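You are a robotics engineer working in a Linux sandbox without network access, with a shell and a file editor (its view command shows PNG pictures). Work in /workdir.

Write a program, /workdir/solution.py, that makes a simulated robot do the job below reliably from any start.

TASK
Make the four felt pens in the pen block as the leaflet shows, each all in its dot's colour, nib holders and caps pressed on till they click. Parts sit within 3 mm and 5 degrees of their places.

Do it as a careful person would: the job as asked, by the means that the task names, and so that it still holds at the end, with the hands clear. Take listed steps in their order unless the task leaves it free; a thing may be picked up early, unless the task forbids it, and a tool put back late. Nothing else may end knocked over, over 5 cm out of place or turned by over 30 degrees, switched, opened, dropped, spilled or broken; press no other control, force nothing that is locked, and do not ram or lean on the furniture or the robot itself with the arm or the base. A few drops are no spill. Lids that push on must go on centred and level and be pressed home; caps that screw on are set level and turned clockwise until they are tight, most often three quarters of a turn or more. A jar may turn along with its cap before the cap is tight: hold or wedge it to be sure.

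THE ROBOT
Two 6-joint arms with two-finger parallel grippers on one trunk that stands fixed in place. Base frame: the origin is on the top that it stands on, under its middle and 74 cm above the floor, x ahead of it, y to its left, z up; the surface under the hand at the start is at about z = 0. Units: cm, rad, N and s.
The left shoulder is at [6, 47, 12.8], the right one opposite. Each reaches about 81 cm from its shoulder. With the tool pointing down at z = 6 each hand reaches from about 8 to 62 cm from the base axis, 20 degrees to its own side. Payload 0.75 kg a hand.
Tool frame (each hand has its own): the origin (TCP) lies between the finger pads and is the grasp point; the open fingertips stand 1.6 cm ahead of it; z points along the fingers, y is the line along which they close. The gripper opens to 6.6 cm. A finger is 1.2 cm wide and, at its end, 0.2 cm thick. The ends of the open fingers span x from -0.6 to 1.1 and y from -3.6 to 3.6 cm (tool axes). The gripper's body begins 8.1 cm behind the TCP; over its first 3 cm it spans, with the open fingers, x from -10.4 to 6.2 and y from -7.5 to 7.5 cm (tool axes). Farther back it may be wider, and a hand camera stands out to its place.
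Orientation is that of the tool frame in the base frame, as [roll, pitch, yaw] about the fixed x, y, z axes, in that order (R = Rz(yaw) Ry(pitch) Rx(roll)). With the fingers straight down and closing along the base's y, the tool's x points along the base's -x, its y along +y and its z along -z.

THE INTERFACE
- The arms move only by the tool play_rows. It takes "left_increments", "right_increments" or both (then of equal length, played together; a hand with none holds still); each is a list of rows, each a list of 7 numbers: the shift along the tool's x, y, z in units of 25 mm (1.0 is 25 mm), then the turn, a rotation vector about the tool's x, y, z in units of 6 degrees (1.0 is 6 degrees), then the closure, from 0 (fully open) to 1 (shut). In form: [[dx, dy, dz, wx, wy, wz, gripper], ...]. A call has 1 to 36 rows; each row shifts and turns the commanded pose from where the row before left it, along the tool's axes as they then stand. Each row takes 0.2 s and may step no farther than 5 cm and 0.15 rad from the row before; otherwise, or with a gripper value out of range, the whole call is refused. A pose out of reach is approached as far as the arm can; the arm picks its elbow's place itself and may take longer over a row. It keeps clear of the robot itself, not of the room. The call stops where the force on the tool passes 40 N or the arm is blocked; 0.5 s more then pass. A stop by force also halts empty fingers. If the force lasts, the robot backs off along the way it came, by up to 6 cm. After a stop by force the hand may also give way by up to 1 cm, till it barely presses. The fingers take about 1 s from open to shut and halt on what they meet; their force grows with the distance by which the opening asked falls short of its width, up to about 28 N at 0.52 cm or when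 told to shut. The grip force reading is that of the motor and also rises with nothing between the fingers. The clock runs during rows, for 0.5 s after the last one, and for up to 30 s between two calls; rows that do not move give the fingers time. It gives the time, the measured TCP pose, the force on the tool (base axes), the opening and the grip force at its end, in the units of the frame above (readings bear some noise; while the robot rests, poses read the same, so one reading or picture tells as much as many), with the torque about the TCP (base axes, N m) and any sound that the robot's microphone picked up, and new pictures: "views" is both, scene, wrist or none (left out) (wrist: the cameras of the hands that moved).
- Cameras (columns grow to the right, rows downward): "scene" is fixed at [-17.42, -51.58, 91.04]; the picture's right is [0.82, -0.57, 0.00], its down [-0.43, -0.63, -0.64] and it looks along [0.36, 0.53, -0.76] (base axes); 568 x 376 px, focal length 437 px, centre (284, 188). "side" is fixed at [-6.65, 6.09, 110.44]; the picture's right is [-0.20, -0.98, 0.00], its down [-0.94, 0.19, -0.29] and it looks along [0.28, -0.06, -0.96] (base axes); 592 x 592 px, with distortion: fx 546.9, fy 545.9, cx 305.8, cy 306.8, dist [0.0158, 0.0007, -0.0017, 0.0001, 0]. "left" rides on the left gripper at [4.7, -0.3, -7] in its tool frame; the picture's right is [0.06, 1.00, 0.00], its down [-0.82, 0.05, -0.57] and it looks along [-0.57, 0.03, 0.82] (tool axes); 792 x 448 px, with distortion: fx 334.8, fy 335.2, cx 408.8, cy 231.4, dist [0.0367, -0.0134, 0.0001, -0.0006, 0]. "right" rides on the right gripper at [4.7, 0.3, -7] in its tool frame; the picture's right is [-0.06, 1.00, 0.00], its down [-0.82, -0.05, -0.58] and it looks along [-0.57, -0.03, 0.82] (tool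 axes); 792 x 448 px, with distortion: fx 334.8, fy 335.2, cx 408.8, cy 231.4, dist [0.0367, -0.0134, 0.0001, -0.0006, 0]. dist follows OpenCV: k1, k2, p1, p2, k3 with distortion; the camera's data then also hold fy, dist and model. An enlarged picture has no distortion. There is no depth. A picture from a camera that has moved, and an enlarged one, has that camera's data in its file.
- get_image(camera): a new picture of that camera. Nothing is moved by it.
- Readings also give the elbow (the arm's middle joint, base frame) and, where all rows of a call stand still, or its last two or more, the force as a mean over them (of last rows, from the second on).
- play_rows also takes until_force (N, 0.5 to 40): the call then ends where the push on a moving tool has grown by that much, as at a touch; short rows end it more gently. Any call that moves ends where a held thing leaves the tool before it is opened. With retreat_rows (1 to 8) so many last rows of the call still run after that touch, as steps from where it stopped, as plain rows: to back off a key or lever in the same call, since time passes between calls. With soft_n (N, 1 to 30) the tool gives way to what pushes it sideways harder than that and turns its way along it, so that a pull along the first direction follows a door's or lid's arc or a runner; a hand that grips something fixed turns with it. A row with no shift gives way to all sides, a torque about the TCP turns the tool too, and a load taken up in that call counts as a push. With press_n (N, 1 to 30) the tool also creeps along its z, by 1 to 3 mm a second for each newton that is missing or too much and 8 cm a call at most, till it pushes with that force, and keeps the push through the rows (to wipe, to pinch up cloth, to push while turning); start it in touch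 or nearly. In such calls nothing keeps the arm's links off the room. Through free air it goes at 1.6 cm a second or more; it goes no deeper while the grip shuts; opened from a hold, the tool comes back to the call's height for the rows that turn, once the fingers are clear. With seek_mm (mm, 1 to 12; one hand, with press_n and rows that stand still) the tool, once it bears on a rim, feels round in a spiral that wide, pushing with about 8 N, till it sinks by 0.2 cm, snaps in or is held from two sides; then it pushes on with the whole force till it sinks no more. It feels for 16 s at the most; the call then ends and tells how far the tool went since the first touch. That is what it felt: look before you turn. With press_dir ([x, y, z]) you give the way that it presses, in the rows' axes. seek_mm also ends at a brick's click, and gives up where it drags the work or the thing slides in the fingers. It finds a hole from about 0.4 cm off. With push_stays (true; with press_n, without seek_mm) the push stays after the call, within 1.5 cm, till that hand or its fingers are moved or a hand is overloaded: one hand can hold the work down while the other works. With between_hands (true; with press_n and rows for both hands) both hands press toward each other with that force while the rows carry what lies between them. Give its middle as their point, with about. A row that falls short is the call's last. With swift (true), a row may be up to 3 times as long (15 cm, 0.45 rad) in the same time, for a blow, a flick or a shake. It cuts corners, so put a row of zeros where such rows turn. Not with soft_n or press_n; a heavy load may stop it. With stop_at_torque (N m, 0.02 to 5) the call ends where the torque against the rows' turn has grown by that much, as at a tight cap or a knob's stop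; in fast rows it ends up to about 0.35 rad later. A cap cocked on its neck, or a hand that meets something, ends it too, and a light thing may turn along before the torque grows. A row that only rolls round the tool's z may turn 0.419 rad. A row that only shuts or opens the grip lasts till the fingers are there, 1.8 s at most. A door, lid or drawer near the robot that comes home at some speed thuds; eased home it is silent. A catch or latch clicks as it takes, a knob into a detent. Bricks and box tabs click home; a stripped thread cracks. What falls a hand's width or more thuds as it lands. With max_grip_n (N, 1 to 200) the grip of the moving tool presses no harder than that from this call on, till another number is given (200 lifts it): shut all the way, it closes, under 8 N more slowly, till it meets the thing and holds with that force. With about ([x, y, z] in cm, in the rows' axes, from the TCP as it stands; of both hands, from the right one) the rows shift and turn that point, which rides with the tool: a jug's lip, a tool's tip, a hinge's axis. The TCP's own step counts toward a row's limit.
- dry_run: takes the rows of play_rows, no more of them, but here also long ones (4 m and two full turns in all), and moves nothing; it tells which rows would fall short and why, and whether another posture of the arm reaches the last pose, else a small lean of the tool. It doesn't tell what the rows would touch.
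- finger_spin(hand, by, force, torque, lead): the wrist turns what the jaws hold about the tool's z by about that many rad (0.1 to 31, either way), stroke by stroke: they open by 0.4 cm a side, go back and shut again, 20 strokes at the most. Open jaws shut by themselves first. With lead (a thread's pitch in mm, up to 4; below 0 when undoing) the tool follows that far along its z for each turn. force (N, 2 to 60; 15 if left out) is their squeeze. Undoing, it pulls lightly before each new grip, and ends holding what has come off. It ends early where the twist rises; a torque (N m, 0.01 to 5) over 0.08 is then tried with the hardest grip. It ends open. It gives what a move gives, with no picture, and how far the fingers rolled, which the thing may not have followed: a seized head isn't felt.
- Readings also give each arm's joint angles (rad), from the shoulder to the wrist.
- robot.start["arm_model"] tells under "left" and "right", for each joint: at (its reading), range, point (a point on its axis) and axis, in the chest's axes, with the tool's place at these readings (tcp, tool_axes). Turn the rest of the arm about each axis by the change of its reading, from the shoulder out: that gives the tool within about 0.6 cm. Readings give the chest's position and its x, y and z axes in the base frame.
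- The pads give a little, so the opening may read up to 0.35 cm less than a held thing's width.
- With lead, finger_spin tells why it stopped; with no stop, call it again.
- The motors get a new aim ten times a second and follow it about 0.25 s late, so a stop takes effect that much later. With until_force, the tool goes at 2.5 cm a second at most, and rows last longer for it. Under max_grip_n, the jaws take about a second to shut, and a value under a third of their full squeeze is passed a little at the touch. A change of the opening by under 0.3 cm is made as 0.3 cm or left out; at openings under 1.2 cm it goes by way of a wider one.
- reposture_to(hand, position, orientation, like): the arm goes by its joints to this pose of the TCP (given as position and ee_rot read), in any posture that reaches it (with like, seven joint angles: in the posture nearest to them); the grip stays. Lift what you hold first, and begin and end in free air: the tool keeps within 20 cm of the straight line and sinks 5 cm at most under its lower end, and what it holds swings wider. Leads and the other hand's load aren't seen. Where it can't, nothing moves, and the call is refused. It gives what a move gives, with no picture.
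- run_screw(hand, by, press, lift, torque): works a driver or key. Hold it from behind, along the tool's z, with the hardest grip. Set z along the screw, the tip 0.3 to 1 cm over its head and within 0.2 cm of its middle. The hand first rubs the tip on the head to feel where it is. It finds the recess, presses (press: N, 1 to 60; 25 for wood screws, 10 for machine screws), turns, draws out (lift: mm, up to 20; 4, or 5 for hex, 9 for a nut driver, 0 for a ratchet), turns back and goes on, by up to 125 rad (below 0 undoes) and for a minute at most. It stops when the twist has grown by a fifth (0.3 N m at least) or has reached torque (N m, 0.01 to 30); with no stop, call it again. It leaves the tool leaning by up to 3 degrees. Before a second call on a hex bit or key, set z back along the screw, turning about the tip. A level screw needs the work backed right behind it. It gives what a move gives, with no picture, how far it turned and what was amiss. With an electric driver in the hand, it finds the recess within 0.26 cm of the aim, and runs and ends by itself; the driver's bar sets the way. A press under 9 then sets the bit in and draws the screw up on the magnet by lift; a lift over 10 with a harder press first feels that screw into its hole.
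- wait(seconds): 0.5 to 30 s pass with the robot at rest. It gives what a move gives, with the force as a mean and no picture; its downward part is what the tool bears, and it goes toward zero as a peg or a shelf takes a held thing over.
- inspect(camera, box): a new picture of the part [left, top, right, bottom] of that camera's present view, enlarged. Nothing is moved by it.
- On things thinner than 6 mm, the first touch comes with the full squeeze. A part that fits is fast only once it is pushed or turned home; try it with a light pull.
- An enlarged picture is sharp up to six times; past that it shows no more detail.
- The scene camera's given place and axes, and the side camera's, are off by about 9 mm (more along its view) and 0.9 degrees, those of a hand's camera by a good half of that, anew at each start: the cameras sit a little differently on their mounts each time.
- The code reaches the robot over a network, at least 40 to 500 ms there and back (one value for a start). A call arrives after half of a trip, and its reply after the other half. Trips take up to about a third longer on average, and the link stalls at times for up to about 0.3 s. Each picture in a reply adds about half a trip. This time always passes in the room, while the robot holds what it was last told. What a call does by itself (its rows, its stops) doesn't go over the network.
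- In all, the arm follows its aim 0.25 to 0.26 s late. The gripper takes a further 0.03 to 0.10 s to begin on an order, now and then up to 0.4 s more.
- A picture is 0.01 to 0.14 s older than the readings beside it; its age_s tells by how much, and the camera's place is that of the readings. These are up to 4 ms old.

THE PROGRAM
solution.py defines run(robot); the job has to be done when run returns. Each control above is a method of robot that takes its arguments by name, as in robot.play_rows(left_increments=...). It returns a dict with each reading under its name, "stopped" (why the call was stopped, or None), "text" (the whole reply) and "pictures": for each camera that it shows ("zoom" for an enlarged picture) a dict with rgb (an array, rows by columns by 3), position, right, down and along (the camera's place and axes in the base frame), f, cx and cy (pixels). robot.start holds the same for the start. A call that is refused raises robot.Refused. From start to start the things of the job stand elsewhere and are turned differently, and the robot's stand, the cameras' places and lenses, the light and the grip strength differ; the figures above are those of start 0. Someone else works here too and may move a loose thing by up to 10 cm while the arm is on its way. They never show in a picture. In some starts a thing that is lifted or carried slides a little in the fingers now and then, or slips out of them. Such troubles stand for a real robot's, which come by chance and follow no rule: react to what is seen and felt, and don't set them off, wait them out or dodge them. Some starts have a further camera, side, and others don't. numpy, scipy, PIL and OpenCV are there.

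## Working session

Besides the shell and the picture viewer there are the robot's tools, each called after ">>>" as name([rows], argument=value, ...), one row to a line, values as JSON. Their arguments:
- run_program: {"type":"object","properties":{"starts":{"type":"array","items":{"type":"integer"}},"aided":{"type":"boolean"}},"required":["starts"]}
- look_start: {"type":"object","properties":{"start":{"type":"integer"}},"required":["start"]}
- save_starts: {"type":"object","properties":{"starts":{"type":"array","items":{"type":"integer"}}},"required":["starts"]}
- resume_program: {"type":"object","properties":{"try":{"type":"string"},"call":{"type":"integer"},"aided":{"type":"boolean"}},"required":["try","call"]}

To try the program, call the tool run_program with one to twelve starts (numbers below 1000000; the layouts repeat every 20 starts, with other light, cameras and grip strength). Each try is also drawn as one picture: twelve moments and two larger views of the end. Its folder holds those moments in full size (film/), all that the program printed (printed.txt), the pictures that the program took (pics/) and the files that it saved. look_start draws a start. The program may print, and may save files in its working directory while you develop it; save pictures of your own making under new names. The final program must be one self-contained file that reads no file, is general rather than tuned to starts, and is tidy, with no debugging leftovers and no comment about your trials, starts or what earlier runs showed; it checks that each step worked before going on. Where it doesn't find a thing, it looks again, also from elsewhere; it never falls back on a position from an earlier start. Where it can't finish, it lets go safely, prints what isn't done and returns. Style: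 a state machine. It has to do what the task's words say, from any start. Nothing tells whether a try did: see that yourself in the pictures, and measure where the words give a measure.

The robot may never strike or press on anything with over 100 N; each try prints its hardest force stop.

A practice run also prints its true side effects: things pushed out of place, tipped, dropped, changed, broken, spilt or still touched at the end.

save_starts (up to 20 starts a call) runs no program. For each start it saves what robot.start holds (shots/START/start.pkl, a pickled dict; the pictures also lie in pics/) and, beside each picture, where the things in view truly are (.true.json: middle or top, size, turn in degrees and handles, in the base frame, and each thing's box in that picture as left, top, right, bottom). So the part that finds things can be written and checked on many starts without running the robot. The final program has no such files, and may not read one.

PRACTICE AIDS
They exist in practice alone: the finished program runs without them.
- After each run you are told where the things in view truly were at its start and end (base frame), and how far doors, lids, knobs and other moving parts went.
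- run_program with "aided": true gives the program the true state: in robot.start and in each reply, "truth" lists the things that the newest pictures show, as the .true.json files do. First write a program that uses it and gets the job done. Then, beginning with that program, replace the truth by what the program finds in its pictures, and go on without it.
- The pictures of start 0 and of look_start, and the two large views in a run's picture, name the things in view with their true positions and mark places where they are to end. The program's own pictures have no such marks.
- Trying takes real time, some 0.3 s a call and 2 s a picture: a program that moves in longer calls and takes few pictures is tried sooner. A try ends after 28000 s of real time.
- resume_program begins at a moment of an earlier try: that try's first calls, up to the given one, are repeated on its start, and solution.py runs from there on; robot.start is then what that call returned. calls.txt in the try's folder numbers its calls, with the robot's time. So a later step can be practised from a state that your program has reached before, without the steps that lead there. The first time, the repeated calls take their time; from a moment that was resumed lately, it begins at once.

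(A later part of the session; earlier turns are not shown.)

```bash
cd /workdir; cat src/c_view.py src/d_parts.py
```

```text
# ---------------------------------------------------------------- pictures

def camera_pose(picture):
    axes = np.array([picture["right"], picture["down"], picture["along"]]).T
    return frame(from_rotvec(to_rotvec(axes)), picture["position"])


def chroma(rgb):
    """Log ratios red / green and green / blue, which shading leaves nearly unchanged."""
    logs = np.log(rgb + 8.0)
    return logs[..., 0] - logs[..., 1], logs[..., 1] - logs[..., 2]


def tint(rgb, colour):
    """How strongly pixels show a pen colour; above 1 they count as that colour."""
    a, b = chroma(rgb)
    if colour == "red":
        return (a - 0.5 * np.maximum(b, 0)) / 0.35
    if colour == "yellow":
        return (b - 1.2 * np.abs(a - 0.05)) / 0.5
    if colour == "green":
        return np.minimum(-a, 2 * b) / 0.33
    return (-b - 0.3 * np.maximum(a, 0)) / 0.4


def woody(rgb):
    a, b = chroma(rgb)
    return (a > -0.03) & (a < 0.5) & (b > 0.06) & (b < 0.75) & (rgb[..., 0] > 60)


def sample(image, pixels):
    """Interpolated values of an image; zero outside it."""
    flat = pixels.reshape(-1, 2).astype(np.float32)
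    padded = np.pad(flat, ((0, 256 - len(flat) % 256), (0, 0))).reshape(-1, 256, 2)
    values = cv2.remap(image, padded, None, cv2.INTER_LINEAR)
    return values.reshape(padded.size // 2, -1)[:len(flat)].reshape(pixels.shape[:-1]
                                                                    + image.shape[2:])


def blobs(mask, least):
    """Middle, pixel count and box of each connected patch of a mask."""
    _, _, stats, middles = cv2.connectedComponentsWithStats(mask.astype(np.uint8))
    return [(middle, row[4], row[:4]) for middle, row in zip(middles[1:], stats[1:])
            if row[4] >= least]


def finger_slice(z, opening):
    """Corners of the cross-section of the finger on the +y side."""
    back = TIP - z
    low, high = -0.55 - 0.365 * min(back, 6.9), 0.55 + 0.23 * min(back, 5.3) + 0.9 * (back > 6)
    inner, outer = opening / 2 + 0.085 * back, opening / 2 + min(0.15 + 0.44 * back, 2.7)
    return np.array([[x, y, z] for x in (low, high) for y in (inner, outer)])


class View:
    """An undistorted picture from a hand camera, with the arm's state when it was taken."""

    def __init__(self, arm, picture):
        self.arm, self.q, self.opening = arm, arm.q, arm.opening
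        self.rgb = cv2.GaussianBlur(picture["rgb"].astype(np.float32), (0, 0), 0.7)
        self.f = picture["f"]
        self.centre = np.array([picture["cx"], picture["cy"]]) - 0.5
        self.masks = {}
        self.update()
        self.clear = np.zeros(self.rgb.shape[:2], np.uint8)
        self.clear[2:-2, 2:-2] = 1
        finger = np.vstack([finger_slice(z, self.opening) for z in (TIP, -3.7, -5.3)])
        for side in (1, -1):
            corners = self.project(apply(self.tool, finger * [1, side, 1]))
            cv2.fillConvexPoly(self.clear, cv2.convexHull(np.int32(corners)), 0)

    def update(self):
        """Place the picture by the arm's present calibration."""
        self.tool = self.arm.pose(self.q)
        self.pose = self.tool @ self.arm.mount
        self.eye = self.pose[:3, 3]

    def project(self, points, pose=None):
        pose = self.pose if pose is None else pose
        local = (points - pose[:3, 3]) @ pose[:3, :3]
        return self.centre + self.f * local[..., :2] / np.maximum(local[..., 2:], 0.3)

    def ray(self, pixels):
        slopes = (np.asarray(pixels) - self.centre) / self.f
        return slopes @ self.pose[:3, :2].T + self.pose[:3, 2]

    def ground(self, pixels, height):
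        """Where the rays through pixels meet a level plane."""
        rays = self.ray(pixels)
        return self.eye + rays * (height - self.eye[2]) / np.minimum(rays[..., 2:], -1e-3)

    def scale(self, point):
        """Pixels per cm near a point."""
        return self.f / max((point - self.eye) @ self.pose[:3, 2], 1.0)

    def shows(self, points):
        return sample(self.clear, self.project(points)) > 0

    def covers(self, points):
        """Whether points are in the picture, be it in front of the fingers or behind them."""
        pixels = self.project(points)
        return ((pixels > 4) & (pixels < np.array(self.clear.shape[::-1]) - 4)).all(-1)

    def mask(self, colour):
        if colour not in self.masks:
            level = np.clip(tint(self.rgb, colour) * 1.5 - 1, 0, 1) * (self.rgb.max(2) > 22)
            self.masks[colour] = level.astype(np.float32)
        return self.masks[colour]

    def gradients(self, blur):
        """Products of the picture's gradients (xx, 2xy, yy), after a blur in pixels."""
        image = cv2.GaussianBlur(np.sqrt(self.rgb + 4), (0, 0), max(blur, 0.3))
        x, y = cv2.Sobel(image, -1, 1, 0) / 8, cv2.Sobel(image, -1, 0, 1) / 8
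        return np.dstack([(x * x).sum(2), 2 * (x * y).sum(2), (y * y).sum(2)]) * (blur**2 + 1.2)

    def edges(self, pixels, normals, reach, colour=None, sheen=0.0):
        """Offset along each normal to the likeliest edge, and how trustworthy it is.

        With a colour, only edges that have it on the inner side alone are taken; it may begin
        only some pixels (sheen) inside, as glossy parts mirror their surroundings at the rim.
        """
        step = max(0.5, reach / 16)
        along = np.arange(-int(reach / step) - 8, int(reach / step) + 9) * step
        spots = pixels[:, None] + along[:, None] * normals[:, None]
        profile = sample(self.rgb, spots)
        slope = length(profile[:, 10:-6] - profile[:, 6:-10])
        merit = slope / (slope + 40)
        if colour:
            shade = sample(self.mask(colour), spots)
            deep = sample(self.mask(colour), spots[:, 8:-8] - sheen * normals[:, None])
            merit *= np.max([shade[:, 2:-14], shade[:, 5:-11], deep], 0) * (1 - shade[:, 14:-2])
        clear = sample(self.clear, spots)
        merit *= (clear[:, :-16] > 0) & (clear[:, 16:] > 0)
        along = along[8:-8]
        rows = np.arange(len(pixels))[:, None]
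        best = np.argmax(merit * np.exp(-0.5 * (along / reach) ** 2), 1)[:, None]
        near = np.clip(best + np.arange(-3, 4), 0, len(along) - 1)
        peak = slope[rows, near]
        peak = np.maximum(peak - 0.7 * peak.max(1, keepdims=True), 0) + 1e-9
        return (peak * along[near]).sum(1) / peak.sum(1), merit[rows, best][:, 0]


class Chart:
    """A map of the table from several views: 1 where a test holds, -1 where not, 0 unseen."""

    CELL = 0.25
    X, Y = np.arange(-5, 90, CELL), np.arange(-105, 75, CELL)

    def __init__(self, views, height, test, any_view):
        points = np.stack(np.meshgrid(self.X, self.Y, height), -1)[:, :, 0]
        votes, count = np.zeros((2,) + points.shape[:2], np.float32)
        for view in views:
            shown = view.shows(points) & (length(points - view.eye) < 75)
            vote = shown * sample(np.float32(test(view)), view.project(points))
            votes = np.maximum(votes, vote) if any_view else votes + vote
            count += shown
        share = votes if any_view else votes / np.maximum(count, 1)
        self.values = cv2.GaussianBlur((2 * share - 1) * (count > 0), (0, 0), 1.0)

    def at(self, points):
        return sample(self.values, (points[..., :2] - [self.X[0], self.Y[0]]) / self.CELL)

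    def place(self, inside, outside, guess, spans, step):
        """Level pose near (x, y, yaw) that puts some marks where the test holds, others not."""
        for steps in (np.array([step, step, step / 16]), np.array([step, step, step / 16]) / 4):
            x, y, yaw = grid(*[middle + np.arange(-span, span + 1e-6, pace)
                               for middle, span, pace in zip(guess, spans, steps)])
            poses = frame(turn(2, yaw), np.c_[x, y, 0 * x])
            scores = self.at(apply(poses, inside)).mean(1) - self.at(apply(poses, outside)).mean(1)
            best = np.argmax(scores)
            guess, spans = (x[best], y[best], yaw[best]), steps
        return np.array(guess), scores[best] / 2


# ---------------------------------------------------------------- calibration

# Joint offsets, flex of shoulder and elbow, shift and turn of the camera on its mount.
CALIBRATION_DOUBT = np.r_[[0.04] * 6, [1e-3] * 2, [0.5] * 3, [0.012] * 3]
ROW = HOLE_PITCH * np.array([1.5, 0.5, -0.5, -1.5])
BLOCK_MARKS = np.array([[x, y, 0] for x in (-DOT_OFFSET, 0) for y in ROW])


def block_pose(values):
    return frame(turn(2, values[3]), values[:3])


def find_block(view, guess, spans):
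    """The block's place as one view shows it: wood, with four holes and four dots in it."""
    def bright_wood(view):
        wood = woody(view.rgb)
        return wood & (view.rgb[..., 0] > 0.6 * np.percentile(view.rgb[..., 0] * wood, 97))

    x, y = grid([-DOT_OFFSET, 0, 1.5], [-9.2, -HOLE_PITCH, 0, HOLE_PITCH, 9.2])
    others = np.vstack([BLOCK_MARKS, [[-1, -12, 0], [-1, 12, 0]]])
    chart = Chart([view], BLOCK_TOP, bright_wood, True)
    (x, y, yaw), score = chart.place(np.c_[x, y, 0 * x], others, guess, spans, 0.5)
    return np.array([x, y, BLOCK_TOP, yaw]) if score > 0.6 else None


def read_dots(views, block):
    """The colours of the dots, from left to right."""
    dots = apply(block_pose(block), BLOCK_MARKS[:4])
    match = {colour: sum(view.shows(dots) * tint(sample(view.rgb, view.project(dots)), colour)
                         for view in views) for colour in COLOURS}
    return max(itertools.permutations(COLOURS),
               key=lambda order: sum(match[colour][i] for i, colour in enumerate(order)))


def trace_marks(view, block):
    """Exact pixels of the block's dots and holes, from their outlines: indices and pixels."""
    found = {}
    for index, middle in enumerate(apply(block, BLOCK_MARKS)):
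        ring = view.project(middle + (DOT_RADIUS if index < 4 else HOLE_RADIUS) * circle(48))
        normals = unit(np.roll(ring, 1, 0) - np.roll(ring, -1, 0)) @ [[0, 1], [-1, 0]]
        design = np.c_[normals, np.ones(len(ring))]
        shift = np.zeros(3)
        for reach in (0.7, 0.45, 0.25, 0.12):
            pixels = ring + (design @ shift)[:, None] * normals
            offsets, merit = view.edges(pixels, normals, reach * view.scale(middle))
            weight = (merit > 0.25) * 1.0
            shift += robust_solve(design, offsets, weight, np.diag([0.1, 0.1, 1]),
                                  2 * reach)[0]
        if np.mean(weight * (np.abs(offsets) < 0.8)) > 0.75:
            found[index] = view.project(middle) + shift[:2]
    return list(found), np.array(list(found.values()))


def robust_solve(design, misfit, weight, prior, spread, pull=0.0):
    """Linear fit that discounts outliers, under a prior; also gives its information matrix."""
    step = np.zeros(design.shape[1])
    for loose in (4, 2, 1, 1):
        trust = weight / (1 + ((misfit - design @ step) / (loose * spread)) ** 2)
        information = design.T @ (design * trust[:, None]) + prior
        step = np.linalg.solve(information, design.T @ (trust * misfit) + pull)
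    return step, information


def fingertip_corners(opening):
    return np.array([[0.55, side * (opening / 2 + 0.05), TIP] for side in (-1, 1)])


def find_fingertips(views):
    """Slopes of the rays to the near corners of both fingertips, which all views share."""
    view = views[0]
    grey = np.median([view.rgb.mean(2) for view in views], 0)
    dark = grey < (np.median(grey[view.clear == 0]) + np.median(grey[view.clear > 0])) / 2
    dark = cv2.morphologyEx(np.uint8(dark), cv2.MORPH_OPEN, np.ones((3, 3)))
    pixels = np.argwhere(dark)[:, ::-1]
    corners = []
    for side, corner in zip((-1, 1), fingertip_corners(view.opening)):
        near = pixels[length(pixels - view.project(apply(view.tool, corner))) < 55]
        corners.append(near[np.argmax(near @ [-0.7 * side, -1])] + [-0.5 * side, -0.5])
    return (np.array(corners) - view.centre) / view.f


def adjust(sightings, block):
    """Fit the arms' calibration and the block's place to sightings: (view, indices, pixels)."""
    arms = list({view.arm.name: view.arm for view, _, _ in sightings}.values())

    def seen(view, indices, q, values):
        marks = apply(block_pose(values), BLOCK_MARKS[indices])
        return view.project(marks, view.arm.pose(q) @ view.arm.mount).ravel()

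    whiteners = []
    for view, indices, _ in sightings:
        wobble = np.array([seen(view, indices, view.q + 6e-4 * nudge, block)
                           - seen(view, indices, view.q, block) for nudge in np.eye(6)])
        covariance = wobble.T @ wobble + 0.2**2 * np.eye(2 * len(indices))
        whiteners.append(np.linalg.inv(np.linalg.cholesky(covariance)))

    def misfit(values):
        terms = [[(values[2] - BLOCK_TOP) / 0.5]]
        for arm, own in zip(arms, np.split(values[4:], len(arms))):
            arm.calibrate(own)
            corners = apply(inverse(arm.mount), fingertip_corners(FULL_OPENING))
            terms += [own / CALIBRATION_DOUBT,
                      (corners[:, :2] / corners[:, 2:] - arm.fingertips).ravel() / 5e-3]
        for (view, indices, pixels), whitener in zip(sightings, whiteners):
            terms.append(whitener @ (seen(view, indices, view.q, values) - np.ravel(pixels)))
        return np.concatenate(terms)

    start = np.concatenate([block] + [arm.calibration for arm in arms])
    scale = np.concatenate([[1, 1, 1, 0.05]] + [CALIBRATION_DOUBT] * len(arms))
    values = least_squares(misfit, start, x_scale=scale).x
    values = least_squares(misfit, values, x_scale=scale, loss="soft_l1", f_scale=2,
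                           max_nfev=10).x
    misfit(values)
    return values[:4]




def calibrate_on_block(views, block):
    """Trace the block in as many views as possible and adjust. Gives its place and the count."""
    sightings = []
    for view in views:
        view.update()
        place = find_block(view, block[[0, 1, 3]], (5, 5, 0.2))
        if place is not None:
            sightings.append((view, *trace_marks(view, block_pose(place))))
    sightings = [sighting for sighting in sightings if len(sighting[1]) > 4]
    return adjust(sightings, block) if sightings else block, len(sightings)


# ---------------------------------------------------------------- parts

# Each part as stacked frusta from its lower end: bottom, top, both radii, coloured or white.
SHAPES = {
    "barrel": np.array([[0, 8.1, 1, 1, 1], [8.1, 8.9, 0.826, 0.826, 1]]),
    "core": np.array([[0, 9.72, 0.6, 0.6, 1], [9.72, 9.8, 0.6, 0.52, 1]]),
    "holder": np.array([[0, 1.58, 1, 1, 1], [1.58, 2.47, 0.822, 0.822, 1],
                        [2.47, 3.58, 0.822, 0.423, 1], [3.58, 3.95, 0.292, 0.292, 1],
                        [3.95, 4.48, 0.292, 0.08, 1]]),
    "cap": np.array([[0, 3.775, 1.05, 1.035, 1], [3.775, 3.92, 0.965, 0.965, 0],
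                     [3.92, 4.025, 0.965, 0.86, 0]])}
BORE = (8.9, 0.70)


class Part:
    """A pen part; its pose has the origin at the lower end and z along the axis."""

    def __init__(self, kind, colour, pose):
        self.kind, self.colour, self.pose = kind, colour, pose
< truncated lines 324-366 >
... points):
        """Where rays from the eye meet the part (1 is at the points), and if it is coloured there."""
        start = apply(inverse(self.pose), eye)
        rays = ((points - eye) @ self.pose[:3, :3])[:, None]
        bottom, top, below, above, coloured = self.shape.T
        taper = (above - below) / (top - bottom)
        rise = np.where(np.abs(rays[..., 2]) < 1e-9, 1e-9, rays[..., 2])
        entry, leave = (bottom - start[2]) / rise, (top - start[2]) / rise
        radius, growth = below + taper * (start[2] - bottom), taper * rise
        a = (rays[..., :2] ** 2).sum(-1) - growth**2
        b = rays[..., :2] @ start[:2] - radius * growth
        nearest = np.clip(-b / a, np.minimum(entry, leave), np.maximum(entry, leave))
        t = np.array([entry, leave, nearest])
        inside = (a * t**2 + 2 * b * t + start[:2] @ start[:2] < radius**2) & (t > 0)
        depth = np.where(inside, t, np.inf).min(0)
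        return depth.min(1), np.isfinite(depth.min(1)) & (coloured[depth.argmin(1)] > 0)

    def lines(self, eye, spacing):
        """Points on all rings and side lines, and directions across them as seen from the eye."""
        x, y, z = apply(inverse(self.pose), eye)
        points, tangents = [], []
        rings = {*map(tuple, self.shape[:, [0, 2]]), *map(tuple, self.shape[:, [1, 3]])}
        for height, radius in sorted(rings) + [BORE] * (self.kind == "barrel"):
            ring = circle(int(6.3 * radius / spacing) + 3)
            points.append(radius * ring + height * UP)
            tangents.append(np.cross(UP, ring))
        for bottom, top, below, above, _ in self.shape:
            cosine = (below + (above - below) * (z - bottom) / (top - bottom)) / np.hypot(x, y)
            for side in (1, -1) if abs(cosine) < 1 else ():
                ray = turn(2, np.arctan2(y, x) + side * np.arccos(cosine))[:, 0]
                a, b = below * ray + bottom * UP, above * ray + top * UP
                line = np.linspace(a, b, int((top - bottom) / spacing) + 2)[1:-1]
                points.append(line)
                tangents.append(np.tile(b - a, (len(line), 1)))
        points = apply(self.pose, np.vstack(points))
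        return points, unit(np.cross(np.vstack(tangents) @ self.pose[:3, :3].T, points - eye))

    def visible_lines(self, eye, others, spacing=0.15):
        """The lines that neither the part itself nor others hide."""
        points, normals = self.lines(eye, spacing)
        own = np.maximum(*(self.hits(eye, points + side * 0.008 * normals)[0] for side in (1, -1)))
        keep = own > 1 - 0.05 / length(points - eye)
        for other in others:
            keep &= other.hits(eye, points)[0] > 1 - 0.15 / length(points - eye)
        return points[keep], normals[keep]

    def outline(self, view, others=(), spacing=0.15):
        """Points on the coloured region's visible border, bar thin rims, and outward directions."""
        eye, thin = view.eye, min(2.5 / view.scale(self.middle), 0.2)
        points, normals = self.lines(eye, spacing)
        before, behind = (self.hits(eye, points + side * 0.008 * normals)[1] for side in (1, -1))
        normals[before] *= -1
        keep = (before != behind) & self.hits(eye, points - thin * normals)[1]
        points, normals = points[keep], normals[keep]
        for other in others:
            depth, coloured = other.hits(eye, points + 0.05 * normals)
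            keep = (depth > 1) & ~(coloured & (other.colour == self.colour))
            points, normals = points[keep], normals[keep]
        return points, normals


def neighbours(part, others):
    return [other for other in others
            if other.key != part.key and length(other.middle - part.middle) < 20]


def trace(part, view, reach, others, floor):
    """Outline points of a part, their outward directions, the edge's offset in cm and its merit."""
    points, normals = part.outline(view, others)
    keep = view.shows(points) & (points[:, 2] > floor)
    points, normals = points[keep], normals[keep]
    if len(points) < 8:
        return None
    pixels = view.project(points)
    outward = (view.project(points + 0.01 * normals) - pixels) / 0.01
    scale = view.scale(part.middle)
    offsets, merit = view.edges(pixels, unit(outward), max(reach * scale, 1.5), part.colour,
                                0.28 * scale)
    return points, normals, offsets / length(outward), merit


def agreement(part, views, others, floor):
    """Share of a part's outline that the views bear out; each view may be off by a small shift."""
    borne, total = 0.0, 1e-9
    for view in views:
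        traced = trace(part, view, 0.5, others, floor)
        if traced:
            _, normals, offsets, merit = traced
            scale = view.scale(part.middle)
            slack, sharp = 0.06 + 0.5 / scale, merit > 0.1
            shift, _ = robust_solve(normals, offsets, sharp / len(sharp), 0.04 * np.eye(3), slack)
            borne += scale**2 * np.sum(sharp & (np.abs(offsets - normals @ shift) < slack))
            total += scale**2 * len(sharp)
    return borne / total


def refine(part, views, doubt, others=(), reach=0.5, floor=-1.0, pivot=None):
    """Fit a part's pose to its outlines, and give their agreement.

    doubt holds the expected errors of its present pose: three shifts of the pivot (a height
    on the part) and two turns, in the part's own axes.
    """
    others = neighbours(part, others)
    pivot = part.height / 2 if pivot is None else pivot
    turned = np.kron(np.eye(2), part.pose[:3, :3])
    prior = turned @ np.diag(1 / np.r_[doubt, 1e-3] ** 2) @ turned.T
    moved = np.zeros(6)
    for reach in np.geomspace(reach, 0.15, 4):
        design, misfit, weight = [], [], []
        for view in views:
            traced = trace(part, view, reach, others, floor)
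            if traced:
                points, normals, offsets, merit = traced
                design.append(np.c_[normals, np.cross(points - part.at(pivot), normals)])
                misfit.append(offsets)
                noise = 0.01 + 0.4 / view.scale(part.middle)
                weight.append(np.clip(merit * 4 - 0.3, 0, 1) * 0.06 / noise**2)
        if not design:
            return 0.0
        step, _ = robust_solve(np.vstack(design), np.hstack(misfit), np.hstack(weight), prior,
                               reach / 3, -prior @ moved)
        moved += step
        rotation = from_rotvec(step[3:]) @ part.pose[:3, :3]
        part.pose = frame(rotation, part.at(pivot) + step[:3] - pivot * rotation[:, 2])
    return agreement(part, views, others, floor)


def line_strength(view, gradients, points, normals, moves):
    """How clearly a view has edges along some lines, summed, for each of many small moves."""
    x, y = unit(view.project(points + 0.01 * normals) - view.project(points)).T
    products = sample(gradients, view.project(apply(moves, points)))
    across, along = (np.sqrt(np.maximum((products * np.stack(weights, 1)).sum(-1), 0))
                     for weights in ((x * x, x * y, y * y), (y * y, -x * y, x * x)))
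    edge = np.maximum(across - along, 0)
    return (edge / (edge + 0.3)).sum(-1)


def sharpen(part, views, doubt, pivot, others=(), floor=-1.0, held=False):
    """Fit a part to close views by all its lines, creases too, in an annealed random search.

    doubt is as for refine. A held part is given in the tool frame. Returns the mean strength
    of the lines and the number of points on them.
    """
    random = np.random.default_rng(0)
    others, doubt = neighbours(part, others), np.array(doubt)
    anchor, back = part.pose @ frame(origin=pivot * UP), frame(origin=-pivot * UP)

    def moves(values):
        return frame(turn(0, values[..., 3]) @ turn(1, values[..., 4]), values[..., :3])

    best = np.zeros((1, 5))
    for spread in (0.3, 0.15, 0.08, 0.04, 0.02, 0.01):
        sights, designs = [], []
        for view in views:
            start = (view.tool if held else frame()) @ anchor @ moves(best[0])
            points, normals = part.copy(start @ back).visible_lines(view.eye, others)
            keep = (points[:, 2] > floor) & (view.covers(points) if held else view.shows(points))
            if keep.sum() > 8:
                sights.append((view, start, points[keep], normals[keep]))
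                local, across = apply(inverse(start), points[keep]), normals[keep] @ start[:3, :3]
                designs.append(np.c_[across, np.cross(local, across)[:, :2]])
        if not sights:
            return 0.0, 0
        design = np.vstack(designs)
        information = design.T @ design / len(design) / spread**2 + np.diag(1 / (1.5 * doubt) ** 2)
        noise = random.multivariate_normal(np.zeros(5), np.linalg.inv(information), 700)
        tries = np.vstack([best, best[random.integers(len(best), size=700)] + noise])
        strength = sum(line_strength(
            view, view.gradients(0.22 * spread * view.scale(start[:3, 3])), points, normals,
            start @ inverse(moves(best[0])) @ moves(tries) @ inverse(start))
            for view, start, points, normals in sights) / len(design)
        order = np.argsort(0.004 * ((tries / doubt) ** 2).sum(1) - strength)
        best = tries[order[:12]]
    part.pose = anchor @ moves(best.mean(0)) @ back
    return strength[order[0]], len(design)


def stances(kind, colour, floor, headings=24):
    """Ways in which a part may rest on a floor, with its middle over the origin."""
    part = Part(kind, colour, None)
    yield part.copy(frame(origin=UP * (BOARD_TOP if part.long else floor)))
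    dip = 0.19 if kind == "holder" else 0.0
    for heading in np.arange(headings) * 2 * np.pi / headings:
        rotation = turn(2, heading) @ turn(1, np.pi / 2 + dip)
        foot = -rotation[:, 2] * [1, 1, 0] * part.height / 2
        yield part.copy(frame(rotation, foot + (floor + part.radius + 1.5 * dip) * UP))


def contrast(view, part, shifts):
    """How well a part's outline divides its colour from the rest, for shifts in pixels."""
    points, normals = part.outline(view, spacing=0.35)
    keep = points[:, 2] > sunk(part)
    inner, outer = (view.project(points[keep] + side * 0.16 * normals[keep]) + shifts[:, None]
                    for side in (-1, 1))
    mask, clear = view.mask(part.colour), sample(view.clear, outer)
    gain = ((sample(mask, inner) - sample(mask, outer)) * clear).sum(1)
    return gain / np.maximum(clear.sum(1), max(0.75 * keep.sum(), 1))


def candidates(view, colour, kinds, known, floors):
    """The likeliest poses, standing and lying, for each new patch of a colour in a view.

    floors(view, pixel) gives the heights of the surfaces that a part seen there may rest on.
    """
    mask = np.uint8(view.mask(colour) * view.clear > 0.3)
    for part in known:
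        if part.colour == colour and view.shows(part.ends).any():
            rims = np.vstack([end + (part.radius + 0.3) * circle(8) @ part.pose[:3, :3].T
                              for end in part.ends])
            cv2.fillConvexPoly(mask, cv2.convexHull(np.int32(view.project(rims))), 0)
    for middle, area, box in blobs(mask, 40):
        spot = view.ground(middle, 2.0)
        scale = view.scale(spot)
        if area < 1.5 * scale**2 or length(spot - view.eye) > 65:
            continue
        shifts = np.stack(grid(*[np.arange(-half, half, 0.22 * scale) for half in box[2:] / 2]), 1)
        shifts = np.vstack([[0, 0], shifts[sample(mask, middle + shifts) > 0]])
        best = {}
        for part in itertools.chain(*[stances(kind, colour, floor)
                                      for kind in kinds for floor in floors(view, middle)]):
            anchor = part.height * (0.8 if part.standing and part.long else 0.5)
            height = part.at(anchor)[2]
            part.pose = shifted(part.pose, view.ground(middle, height) - part.at(anchor))
            scores = contrast(view, part, shifts)
            if scores.max() > best.get((part.kind, part.standing), (0.25,))[0]:
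                spot = view.ground(middle + shifts[scores.argmax()], height)
                part.pose = shifted(part.pose, spot - part.at(anchor))
                best[part.kind, part.standing] = scores.max(), part
        yield from (part for _, part in best.values())


def wrong_way_round(cap, views):
    """Whether a cap's white end is at the other end than its pose has it.

    A view from one end shows the lid or the hollow; a view from the side shows the lid's rim.
    """
    def paleness(view, spot):
        rgb = sample(view.rgb, view.project(spot))
        return rgb.min() * all(tint(rgb, colour) < 0.7 for colour in COLOURS)

    vote = 0.0
    for view in views:
        toward = unit(view.eye - cap.middle)
        facing, weight = toward @ cap.axis, view.scale(cap.middle) ** 2
        end = cap.at(3.85 if facing > 0 else 0)
        hollow = sample(view.mask(cap.colour), view.project(end)) > 0.5
        lid = paleness(view, end) > 50
        vote += (weight * view.shows(end) * np.sign(facing) * max(abs(facing) - 0.2, 0)
                 * (int(hollow) - int(lid)))
        rims = np.array([cap.at(-0.17), cap.at(3.95)]) + 0.7 * unit(toward - facing * cap.axis)
        if abs(facing) < 0.5 and view.shows(rims).all():
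            vote += 0.3 * weight * np.tanh((paleness(view, rims[0]) - paleness(view, rims[1])) / 60)
    return vote > 0


def sunk(part):
    """Height below which a part is hidden, if it stands in the rack or the block."""
    return BLOCK_TOP + 0.2 if part.standing and part.long else 0.0


def runs_on(part, views, others):
    """Whether a part's colour goes on past one of its ends, as it does on something longer."""
    beyond = np.array([part.at(-1.5), part.at(part.height + 1.5)])
    votes = np.zeros(2)
    for view in views:
        free = view.shows(beyond)
        for solid in [part] + neighbours(part, others):
            free &= np.isinf(solid.hits(view.eye, beyond)[0])
        votes += free * (sample(view.mask(part.colour), view.project(beyond)) - 0.5)
    return votes.max() > 0


def confirm(part, views, others):
    """Fit a candidate to all views that show its place; gives it and how well it agrees.

    A lying part is taken to rest on its floor, unless it fits clearly better off it.
    """
    views = [view for view in views
             if view.shows(part.middle) and length(part.middle - view.eye) < 60]
    doubt = (0.5, 0.5, 0.5, 0.02, 0.02) if part.standing else (0.12, 0.5, 0.5, 0.25, 0.04)
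    score = refine(part, views, doubt, others, 0.6, sunk(part))
    if part.kind == "cap" and wrong_way_round(part, views):
        part = part.flipped()
        score = refine(part, views, doubt, others)
    if not part.standing and 0.15 < score < 0.85:
        raised = part.copy()
        raised_score = refine(raised, views, (0.6, 0.5, 0.5, 0.25, 0.1), others, 0.6)
        if raised_score > score + 0.08:
            part, score = raised, raised_score
    return part, score * (len(views) > 1 and (part.long or not runs_on(part, views, others)))
```

```bash
cd /workdir; sed -n 14,70p src/d_parts.py; cat src/e_world.py src/e2_room.py src/f_plan.py
```

```text
BORE = (8.9, 0.70)


class Part:
    """A pen part; its pose has the origin at the lower end and z along the axis."""

    def __init__(self, kind, colour, pose):
        self.kind, self.colour, self.pose = kind, colour, pose
        self.shape = SHAPES[kind]
        self.height, self.radius = self.shape[-1, 1], self.shape[0, 2]
        self.key, self.long = (kind, colour), kind in LONG

    def __str__(self):
        return f"{self.colour} {self.kind}"

    def copy(self, pose=None):
        return Part(self.kind, self.colour, self.pose if pose is None else pose)

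    def flipped(self):
        """The part end for end, with its coloured length in the same place."""
        coloured = self.shape[self.shape[:, 4] > 0, 1].max()
        return self.copy(self.pose @ frame(turn(0, np.pi), coloured * UP))

    def at(self, height):
        return self.pose[:3, 3] + height * self.axis

    @property
    def axis(self):
        return self.pose[:3, 2]

    @property
    def middle(self):
        return self.at(self.height / 2)

    @property
    def ends(self):
        return np.array([self.at(0), self.at(self.height)])

    @property
    def standing(self):
        return abs(self.axis[2]) > 0.85

    def distance(self, points):
        return Rod(self.at(0), self.axis, self.height, self.radius).distance(points)

    def spheres(self):
        """The part as spheres in its own frame."""
        heights = np.linspace(0.4, self.height - 0.4, int(self.height / 0.7))
        return np.array([[0, 0, height, self.radius] for height in heights])

    def hits(self, eye, points):
        """Where rays from the eye meet the part (1 is at the points), and if it is coloured there."""
        start = apply(inverse(self.pose), eye)
        rays = ((points - eye) @ self.pose[:3, :3])[:, None]
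        bottom, top, below, above, coloured = self.shape.T
        taper = (above - below) / (top - bottom)
        rise = np.where(np.abs(rays[..., 2]) < 1e-9, 1e-9, rays[..., 2])
# ---------------------------------------------------------------- clearance and paths

def filled(low, high, radius=0.9):
    """Spheres (x, y, z, radius) that fill a box."""
    inset = 0.6 * radius
    axes = [np.linspace(a + inset, b - inset, int((b - a - 2 * inset) / (1.6 * radius)) + 2)
            for a, b in zip(low, high)]
    return np.pad(np.stack(grid(*axes), 1), ((0, 0), (0, 1)), constant_values=radius)


HAND_BODY = np.vstack([
    filled([-2.2, -7.6, -10.1], [1.9, 7.6, -7.4]),
    filled([-3.9, -2.6, -13.5], [3.0, 2.6, -8.9], 1.6),
    filled([-11.5, -2.4, -14.0], [-6.2, 2.4, -10.1], 1.2),
    [[-5.2, 0, -12.4, 2.0], [5.1, 0, -8.25, 1.35], [3.0, 0, -8.6, 0.9]],
    [[0, 0, z, 3.6] for z in (-15.0, -17.5, -20.0)]])


def hand_spheres(opening, load=None):
    """The hand, and what it holds, as spheres in the tool frame."""
    spheres = [HAND_BODY] if load is None else [HAND_BODY, load]
    for z in (TIP, 1.1, 0.5, -0.3, -1.2, -2.3, -3.7, -5.3, -6.5):
        corners = finger_slice(z, opening)
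        points = np.vstack([corners, (corners[:2] + corners[2:]) / 2])
        spheres += [np.c_[points * [1, side, 1], np.full(6, 0.04 * (TIP - z))] for side in (1, -1)]
    return np.vstack(spheres)


class Box:
    def __init__(self, pose, low, high):
        self.floor, self.table = high[2] <= BOARD_TOP, high[2] <= 0
        self.pose = pose @ frame(origin=np.add(low, high) / 2)
        self.half = np.subtract(high, low) / 2

    def distance(self, points):
        beyond = np.abs((points - self.pose[:3, 3]) @ self.pose[:3, :3]) - self.half
        return length(np.maximum(beyond, 0)) + np.minimum(beyond.max(-1), 0)


class Rod:
    def __init__(self, foot, axis, height, radius):
        self.foot, self.axis, self.height, self.radius = np.array(foot), axis, height, radius

    def distance(self, points):
        away = points - self.foot
        along = away @ self.axis
        across = np.sqrt(np.maximum((away * away).sum(-1) - along**2, 0)) - self.radius
        along = np.abs(along - self.height / 2) - self.height / 2
        return (np.hypot(np.maximum(along, 0), np.maximum(across, 0))
                + np.minimum(np.maximum(along, across), 0))


def clearance(obstacles, poses, spheres, enough=6.0):
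    """Smallest gap between the spheres and the obstacles, for each pose, up to a cap."""
    points = apply(poses, spheres[:, :3])
    gap = np.full(len(poses), enough)
    reach = (length(spheres[:, :3] - [0, 0, -8]) + spheres[:, 3]).max()
    middles = apply(poses, [0, 0, -8.0])
    for obstacle in obstacles:
        near = obstacle.distance(middles) - reach < gap
        if near.any():
            gap[near] = np.minimum(gap[near],
                                   (obstacle.distance(points[near]) - spheres[:, 3]).min(1))
    return gap


def find_path(arm, goal, obstacles, spheres):
    """Corners of a clear path in joint space, as short and plain as possible."""
    ends = np.array([arm.q, goal])
    gaps = clearance(obstacles, arm.pose(ends), spheres)
    least_room = min(arm.room(ends).min(), 0) - 0.01

    def clear(corners, slope, slack):
        """The gap asked for grows with the distance from the ends, at the given slope."""
        path = polyline(corners, 0.025)
        needed = np.minimum((gaps + slope * np.abs(path[:, None] - ends).max(-1)).min(1), 3.0)
        return (arm.room(path).min() > least_room
                and (clearance(obstacles, arm.pose(path), spheres, 3.0) > needed - slack).all())

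    def exits(q):
        """Ways into the open: upward, back along the fingers, and on to the folded arm."""
        pose = arm.pose(q)
        ways = [[q]] + [[q, arm.solve(shifted(pose, rise * UP))] for rise in (4, 8, 14)]
        back = shifted(pose, -4 * pose[:3, 2])
        ways += [[q, arm.solve(back), arm.solve(shifted(back, rise * UP))] for rise in (2, 8)]
        return ways + [way + [np.r_[way[-1][0], FOLDED, way[-1][3:]]] for way in ways]

    for demands in ((4.0, 0.15), (1.5, 0.4), (0.5, 0.8)):
        first, last = ([way for way in exits(q) if clear(way, *demands)] for q in ends)
        pairs = sorted(itertools.product(first, last), key=lambda pair: length(
            np.diff(pair[0] + pair[1][::-1], axis=0) * [3, 3, 3, 1, 1, 0.5]).sum())
        for out, home in pairs:
            if clear([out[-1], home[-1]], *demands):
                return out[1:] + home[::-1]
    return None


def viewpoints(arm, target, distance, obstacles, spheres, rolls=(0, np.pi), gap=3.0, slope=0.17):
    """Reachable joint readings that show a point from a distance, and their lines of sight.

    The point lies at a slope above the camera's axis.
    """
    rotations = hand_rotation(*grid(np.arange(24) * np.pi / 12, np.radians([0, 15, 30, 45, 60]),
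                                    rolls))
    sight = apply(arm.mount, distance * unit(np.array([0, -slope, 1])))
    poses = frame(rotations, target - rotations @ sight)
    q = arm.solve(poses)
    good = arm.room(q) > 0.03
    q, poses = q[good], poses[good]
    good = clearance(obstacles, poses, spheres, gap) >= gap
    return q[good], unit(target - apply(poses[good], arm.mount[:3, 3]))




# ---------------------------------------------------------------- the room

def level_pose(place):
    return frame(turn(2, place[2]), [place[0], place[1], 0])


def border(half_x, half_y):
    """Points round a level rectangle."""
    x, y = grid(np.linspace(-half_x, half_x, 8), np.linspace(-half_y, half_y, 12))
    return np.c_[x, y, 0 * x][(np.abs(x) == half_x) | (np.abs(y) == half_y)]


def table_chart(views):
    """Where the bare, greenish table top shows; each camera has its own colour cast."""
    def greenness(view):
        return cv2.GaussianBlur(-chroma(view.rgb)[0], (0, 0), 1.0)

    usual = {}
    for view in views:
        values = greenness(view)[view.clear > 0]
        usual.setdefault(view.arm, []).append(np.percentile(values[values < 0.3], 72))
    return Chart(views, 0.0, lambda view: np.abs(greenness(view) - 0.04
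                                                 - np.median(usual[view.arm])) < 0.09, True)


class Room:
    """What stands on and round the table besides the parts."""

    LATTICE = np.stack(grid([-3.5, 3.5], [-7.5, -2.5, 2.5, 7.5], [0.0]), 1)

    def __init__(self, arms):
        self.fixed = [Box(frame(), [-50, -150, -9], [150, 150, 0]),
                      Rod([0, 0, 0], UP, 90, 4.0), Rod([0, 0, 0], UP, 12, 6.0)]
        for arm in arms:
            foot = arm.base[:3, 3] * [1, 1, 0]
            self.fixed += [Rod(foot, UP, 9.3, 12.3), Rod(foot, UP, 18.5, 7.0)]
        self.block = self.mat = self.rack = self.leaflet = self.walls = self.chart = None

    def map(self, views):
        """Find rack, mat, leaflet and walls by the patches of table that they cover."""
        chart = self.chart = table_chart(views)
        x, y = self.block[:2]

        def board(side, before):
            place, score = chart.place(border(7.4, 11.4), border(5.8, 9.8), (x, y + side, 0),
                                       (17, 17, 0.75), 1)
            return place if score > 0.55 else before

        self.rack, self.mat = board(31, self.rack), board(-33, self.mat)
        if self.mat is not None:
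            steep = [view for view in views if length(view.eye[:2] - self.mat[:2]) < view.eye[2]]
            pegs = Chart(steep, PEG_TOP, lambda view: woody(view.rgb), False)
            around = (self.LATTICE[:, None] + 1.1 * circle(6)).reshape(-1, 3)
            place, score = pegs.place(self.LATTICE, around, self.mat, (0.8, 0.8, 0.1), 0.2)
            self.mat = place if score > 0.15 else self.mat
        inner, outer = border(4, 20.2) + [4.8, 0, 0], border(5, 21.8) + [4.2, 0, 0]
        place, score = chart.place(outer[outer[:, 0] < 8], inner, (x + 19, y - 2, 0),
                                   (12, 16, 0.45), 1)
        self.leaflet = place if score > 0.55 else self.leaflet
        bare = chart.values > 0.5
        far, side = bare.sum(0) * chart.CELL > 12, bare.sum(1) * chart.CELL > 12
        self.walls = chart.X[far].max(), chart.Y[side].min()

    def leaflet_solid(self):
        face = level_pose(self.leaflet) @ frame(turn(1, LEAFLET_LEAN))
        return Box(face, [-0.3, -21.3, -5], [17, 21.3, 31])

    def obstacles(self):
        """Solids for all of this; generous ones for what has not been found yet."""
        solids = list(self.fixed)
        y = -5.0 if self.block is None else self.block[1]
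        if self.block is not None:
            block = level_pose(self.block[[0, 1, 3]])
            solids += [Box(block, [-3.9, -10.3, 0], [2.5, 10.3, BLOCK_TOP]),
                       Box(block, [-4.6, -10.8, 0], [4.0, 10.8, 0.9])]
        if self.rack is None:
            solids.append(Box(frame(), [14, y + 14, 0], [44, y + 55, 11]))
        else:
            solids.append(Box(level_pose(self.rack), [-6.6, -10.6, 0], [6.6, 10.6, RACK_TOP]))
        if self.mat is None:
            solids.append(Box(frame(), [8, y - 60, 0], [44, y + 20, 5]))
        else:
            mat = level_pose(self.mat)
            solids.append(Box(mat, [-7, -10.7, 0], [7, 10.7, BOARD_TOP]))
            solids += [Rod(foot, UP, PEG_TOP, 0.6) for foot in apply(mat, self.LATTICE)]
        if self.leaflet is None:
            solids.append(Box(frame(turn(1, LEAFLET_LEAN), [41, 0, 0]), [0, -60, -9], [20, 50, 32]))
        else:
            solids.append(self.leaflet_solid())
        far, side = self.walls or (66, y - 66)
        return solids + [Box(frame(), [far - 1, -150, 0], [150, 150, 150]),
                         Box(frame(), [-50, -150, 0], [150, side + 1, 150])]

    def floors(self, view, pixel):
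        """Heights on which a part seen at a pixel may rest; none on a dot or the leaflet."""
        dots = apply(block_pose(self.block), BLOCK_MARKS[:4])
        sight = np.linspace(view.eye, view.ground(pixel, 2.0), 30)
        if (length(dots - view.ground(pixel, BLOCK_TOP)).min() < 0.7 or self.leaflet is not None
                and self.leaflet_solid().distance(sight).min() < 0):
            return []
        for place, top, half in ((self.block[[0, 1, 3]], BLOCK_TOP, (3.9, 10.3)),
                                 (self.rack, RACK_TOP, (6.6, 10.6)), (self.mat, BOARD_TOP, (7, 11))):
            if place is not None:
                spot = apply(inverse(level_pose(place)), view.ground(pixel, top + 1))
                if (np.abs(spot[:2]) < half).all():
                    return [top] if top == BOARD_TOP else [top, 0.0]
        return [0.0]


# ---------------------------------------------------------------- grasps

GRIP_HEIGHTS = {"barrel": (7.0, 6.0, 5.0), "core": (8.9, 8.0), "holder": (1.15, 0.85, 1.5),
                "cap": (2.3, 1.6, 3.0, 1.0)}
SPARE_OPENING = 1.0


class Hold:
    """A way of holding a part: the tool's pose in the part's frame, and how bad a choice it is.

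    The fingers close along the part's y, at a height on it, and lean away from its axis.
    """

    def __init__(self, arm, height, lean, roll, depth, cost):
        rotation = hand_rotation(0.0, np.radians(lean), roll)
        self.pose = frame(rotation, height * UP - depth * rotation[:, 2])
        self.arm, self.height, self.lean, self.roll, self.cost = arm, height, lean, roll, cost
        self.style = arm.name, lean, roll


def holds(arm, part, leans):
    depths = (GRIP_DEPTH,) if part.standing else (1.4, 1.55) if part.kind == "core" else (1.05, 1.3)
    for (rank, height), lean, roll, depth in itertools.product(
            enumerate(GRIP_HEIGHTS[part.kind]), leans, (0, np.pi), depths):
        if lean % 180 or not roll:
            yield Hold(arm, height, lean, roll, depth, 0.3 * rank + 2 * (depth - depths[0]))


def fitting_holds(arm, part):
    """Holds for putting a part in its pen: the camera should see its lower end, from high up."""
    for hold in holds(arm, part, (0, 15, 25, 35, 45, 55, 65, 78)):
        row = arm.pixels(hold.pose, np.zeros(3))[0][1]
        steepness = unit(apply(hold.pose, arm.mount[:3, 3]))[2]
        hold.cost += (hold.lean / 50) ** 2 + 2.5 * (1 - steepness)
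        if part.long:
            hold.cost += 3.0 * (steepness > 0.972) + 1.0 * (row > 215)
        if 20 < row < 400:
            yield hold


def tool_poses(part, choices, obstacles, rise):
    """The best tool pose for each of one arm's holds on a part, and its cost (infinite if none).

    The hand has to be able to back off along its fingers, and to rise by so much.
    """
    arm = choices[0].arm
    headings = np.radians(np.arange(0, 360, 10) if part.standing else [0, -8, 8, -16, 16, -24, 24])
    below = part.pose[2, :2]
    headings += 0 if part.standing else np.arctan2(-below[1], -below[0])
    poses = part.pose @ frame(turn(2, headings)) @ np.array([hold.pose for hold in choices])[:, None]
    way = np.array([shifted(poses, -back * poses[..., :3, 2]) for back in (0, 1.5, 3, 5.5)]
                   + [shifted(poses, share * rise * UP) for share in (0.4, 1)])
    q = arm.solve(way)
    room = arm.room(q).min(0)
    cost = np.where((room > 0.03) & (np.ptp(q, axis=0).max(-1) < 0.8) & (poses[..., 2, 2] < 0),
                    0.15 / (np.abs(room) + 0.1) + 0.5 * np.abs(np.sin(q[0, ..., 3])), np.inf)
    cost += 3 * np.abs(headings - headings[0]) * (not part.standing)
    good = np.isfinite(cost)
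    if good.any():
        spheres = hand_spheres(2 * part.radius + SPARE_OPENING)
        floors = [solid for solid in obstacles if getattr(solid, "floor", False)]
        others = [solid for solid in obstacles if solid not in floors]
        height = clearance(floors, poses[good], spheres, 0.4)
        cost[good] += np.where(height > 0, 6 * (0.4 - height), np.inf)
        good = np.isfinite(cost)
        gap = np.min([clearance(others, pose[good], spheres, 2.0) for pose in way], 0)
        cost[good] += np.where(gap > -0.3, 0.25 / (np.maximum(gap, 0) + 0.1)
                               - 12 * np.minimum(gap, 0), np.inf)
    return poses[np.arange(len(choices)), cost.argmin(1)], cost.min(1)
```

```bash
cd /workdir; cat src/g_cell.py
```

```text
# ---------------------------------------------------------------- the work cell

# Where to look from: arm, place relative to the block, distance and line of sight.
STATIONS = [("left", (0, 31), 34, (0.4, 0.2, -1)), ("left", (0, 31), 34, (-0.1, -0.3, -1)),
            ("left", (14, 12), 34, (0.5, -0.1, -1)), ("left", (-4, 4), 32, (0.1, -0.4, -1)),
            ("right", (14, -12), 36, (0.4, 0.1, -1)), ("right", (-8, -20), 36, (0, 0, -1)),
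            ("right", (0, -34), 32, (0.3, 0.2, -1)), ("right", (0, -42), 36, (-0.1, 0, -1)),
            ("right", (18, -38), 36, (0.4, 0, -1)),
            ("right", (8, -55), 36, (0.2, -0.3, -1)), ("right", (22, -50), 36, (0.5, -0.2, -1)),
            ("right", (-12, -5), 34, (0, 0.3, -1)), ("right", (8, 0), 30, (0, 0.3, -1)),
            ("right", (22, -25), 34, (0.3, 0.3, -1)), ("right", (-8, -45), 34, (-0.3, 0, -1)),
            ("left", (0, 35), 30, (0.5, -0.3, -1)), ("left", (-12, 10), 34, (0, -0.3, -1)),
            ("left", (0, 22), 32, (0.1, -0.5, -1)), ("left", (15, 35), 36, (0.3, 0, -1)),
            ("left", (-14, 22), 34, (-0.2, -0.2, -1)), ("left", (24, 22), 36, (0.4, -0.2, -1))]
FIRST_STATIONS = 9

# Heights over the barrel's foot: of each part's lower end when it is home, of the rim that
# this end has to pass, and of the top of what is there before it.
SEAT = {"barrel": 0.0, "core": 0.35, "holder": 8.1, "cap": 9.68}
RIM = {"barrel": 3.0, "core": 8.9, "holder": 8.9, "cap": 10.9}
TOP = {"barrel": 3.0, "core": 8.9, "holder": 10.15, "cap": 12.58}


class Cell:
    """The arms and all that is known of the table: moving about, looking and planning."""

    def __init__(self, robot):
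        self.arms = {name: Arm(robot, name) for name in ("left", "right")}
        self.room = Room(self.arms.values())
        self.dots = COLOURS
        self.views, self.finds, self.examined = [], [], []
        self.loose, self.seated = {}, {}
        self.failures, self.detours = Counter(), Counter()
        self.part = self.hold = self.in_hand = None

    def parts(self):
        return list(self.loose.values()) + list(self.seated.values())

    def missing(self):
        return [key for key in itertools.product(KINDS, COLOURS)
                if key not in self.loose and key not in self.seated]

    def pen(self, colour):
        """Where the foot of a colour's barrel belongs."""
        hole = apply(block_pose(self.room.block), BLOCK_MARKS[4 + self.dots.index(colour)])
        return hole - RIM["barrel"] * UP

    def seat(self, part):
        return part.copy(frame(origin=self.pen(part.colour) + SEAT[part.kind] * UP))

    def held(self, pose=None):
        """The part in the fingers, at the present tool pose or at another."""
        return self.part.copy((self.hold.arm.pose() if pose is None else pose) @ self.in_hand)

    def obstacles(self, arm, around=None):
        """What an arm has to keep off, except a part that it works on and the pen under that."""
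        other, = (other for other in self.arms.values() if other is not arm)
        hand = other.pose(PARKED)
        parts = [part for part in self.parts() if around is None or part.key != around.key
                 and (part.colour != around.colour or length((part.middle - around.middle)[:2]) > 1)]
        return self.room.obstacles() + [Rod(hand[:3, 3], -hand[:3, 2], 25, 12)] + parts

    def spheres(self, arm):
        if self.in_hand is None or arm is not self.hold.arm:
            return hand_spheres(arm.opening)
        load = self.part.spheres()
        return hand_spheres(arm.opening, np.c_[apply(self.in_hand, load[:, :3]), load[:, 3]])

    def travel(self, arm, goal):
        """Take an arm to joint readings along a clear path, the other arm waiting at its side."""
        for other in self.arms.values():
            if other is not arm and goal is not PARKED and np.abs(other.q - PARKED).max() > 0.1:
                self.travel(other, PARKED)
        path = find_path(arm, goal, self.obstacles(arm), self.spheres(arm))
        if path is None:
            raise Setback(f"the {arm.name} arm has no clear path")
        arm.sweep(path)

    def look_at(self, arm, target, distance, sight, span=None):
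        """A picture of a place, along a line of sight as near to the given one as can be.

        With a span, it is enlarged to show so much round the place, well above the fingers.
        """
        target = np.array(target, float)
        q, lines = viewpoints(arm, target, distance, self.obstacles(arm), self.spheres(arm),
                              slope=0.36 if span else 0.17)
        if not len(q):
            return None
        cost = (np.arccos(np.clip(lines @ unit(np.array(sight, float)), -1, 1))
                + 0.06 * np.abs(q - arm.q).sum(1) + 0.08 * np.abs(q[:, 3]))
        self.travel(arm, q[np.argmin(cost)])
        self.views.append(arm.look(target[None], span) if span else arm.look())
        return self.views[-1]

    def visit(self, station, aside):
        name, place, distance, sight = station
        target = np.r_[self.room.block[:2] + place, 2] + aside
        self.look_at(self.arms[name], target, distance, np.add(sight, aside / 12))

    def search(self, views, witnesses):
        """Look for missing parts in some views and check them in others."""
        for group, view, colour in itertools.product((LONG, SHORT), views, COLOURS):
            kinds = [kind for kind in group if (kind, colour) in self.missing()]
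            guesses = candidates(view, colour, kinds, self.parts(), self.room.floors)
            self.finds += [confirm(part, witnesses, self.parts()) for part in guesses]
            self.accept(0.58)

    def open_finds(self, least_score):
        """Finds of parts that are still missing, where no other part is; the best first."""
        for part, score in sorted(self.finds, key=lambda find: -find[1]):
            if (score > least_score and part.key in self.missing()
                    and all(other.distance(part.middle) > 0.3 for other in self.parts())):
                yield part

    def accept(self, least_score):
        for part in self.open_finds(least_score):
            self.loose[part.key] = part

    def look_closer(self):
        """Settle doubtful finds by enlarged views, except at places already examined."""
        for part in self.open_finds(0.3):
            if len(self.examined) < 8 and all(length(part.middle - place) > 3
                                              for place in self.examined):
                self.examined.append(part.middle)
                arm = self.arms["left" if part.middle[1] > self.room.block[1] else "right"]
                views = [self.look_at(arm, part.middle, 27, sight, 3 + part.height / 2)
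                         for sight in ((0.7, 0.4, -1), (-0.1, -0.7, -1), (-0.1, 0.7, -1))]
                views = [view for view in views if view]
                self.search(views, views)
                note("closer", part, part.middle, part.key in self.loose)

    def options(self, part, choices, rise=4.0):
        """Those of some holds that work on a part where it is: cost and tool pose for each."""
        found = {}
        for arm in self.arms.values():
            own = [hold for hold in choices if hold.arm is arm]
            if own:
                poses, costs = tool_poses(part, own, self.obstacles(arm, part), rise)
                found.update({hold: (cost, pose) for hold, cost, pose in zip(own, costs, poses)
                              if np.isfinite(cost)})
        return found

    def seat_options(self, part, choices):
        return self.options(self.seat(part), choices, TOP[part.kind] - SEAT[part.kind] + 1.5)

    def best_hold(self, part, *ends):
        """The cheapest hold that is among the options at all ends of a way: cost and hold."""
        costs = [(hold.cost + 2 * self.failures[part.key, hold.style]
                  + sum(end[hold][0] for end in ends), hold)
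                 for hold in ends[0] if all(hold in end for end in ends)]
        return min(costs, key=lambda pair: pair[0], default=(np.inf, None))

    def direct_way(self, part):
        """Cheapest way to carry a part straight to its seat: cost, hold and tool pose."""
        picks = self.options(part, [hold for arm in self.arms.values()
                                    for hold in fitting_holds(arm, part)])
        cost, hold = self.best_hold(part, picks, self.seat_options(part, picks))
        return cost, hold, hold and picks[hold][1]

    def free_spots(self, part):
        """Places on the bare table where a part could wait, well apart from each other."""
        x, y = grid(np.arange(12, 46, 2.0), self.room.block[1] + np.arange(-32, 32, 2.0))
        spots = np.c_[x, y, 0 * x + 1.5]
        solids = self.obstacles(self.arms["left"], part)
        gap = np.min([solid.distance(spots) + 5 * getattr(solid, "table", False)
                      - getattr(solid, "floor", False) for solid in solids], 0)
        gap = np.where(self.room.chart.at(spots) > 0, gap, 0) - part.height / 2
        merit = np.minimum(gap, 4) - 0.1 * length(spots[:, :2] - self.room.block[:2])
        for _ in range(8):
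            best = np.argmax(np.where(gap > 0.8, merit, -np.inf))
            if gap[best] > 0.8:
                yield spots[best] * [1, 1, 0]
            gap[length(spots - spots[best]) < 8] = 0

    def detour(self, part, picks):
        """Cheapest way to lay a part down so that it can go to its seat: cost, hold and place."""
        rests = list(stances(part.kind, part.colour, 0.0, 12))[part.long:]
        seats = self.seat_options(part, [hold for arm in self.arms.values()
                                         for hold in fitting_holds(arm, rests[-1])])
        best = np.inf, None, None
        for spot in self.free_spots(part):
            for rest in rests:
                rest = rest.copy(shifted(rest.pose, spot))
                cost, hold = self.best_hold(part, picks, self.options(rest, picks))
                if cost < best[0]:
                    cost += self.best_hold(part, self.options(rest, seats), seats)[0]
                    best = min(best, (cost, hold, rest), key=lambda way: way[0])
            if best[0] < 6 + self.best_hold(part, picks)[0]:
                break
        return best
```

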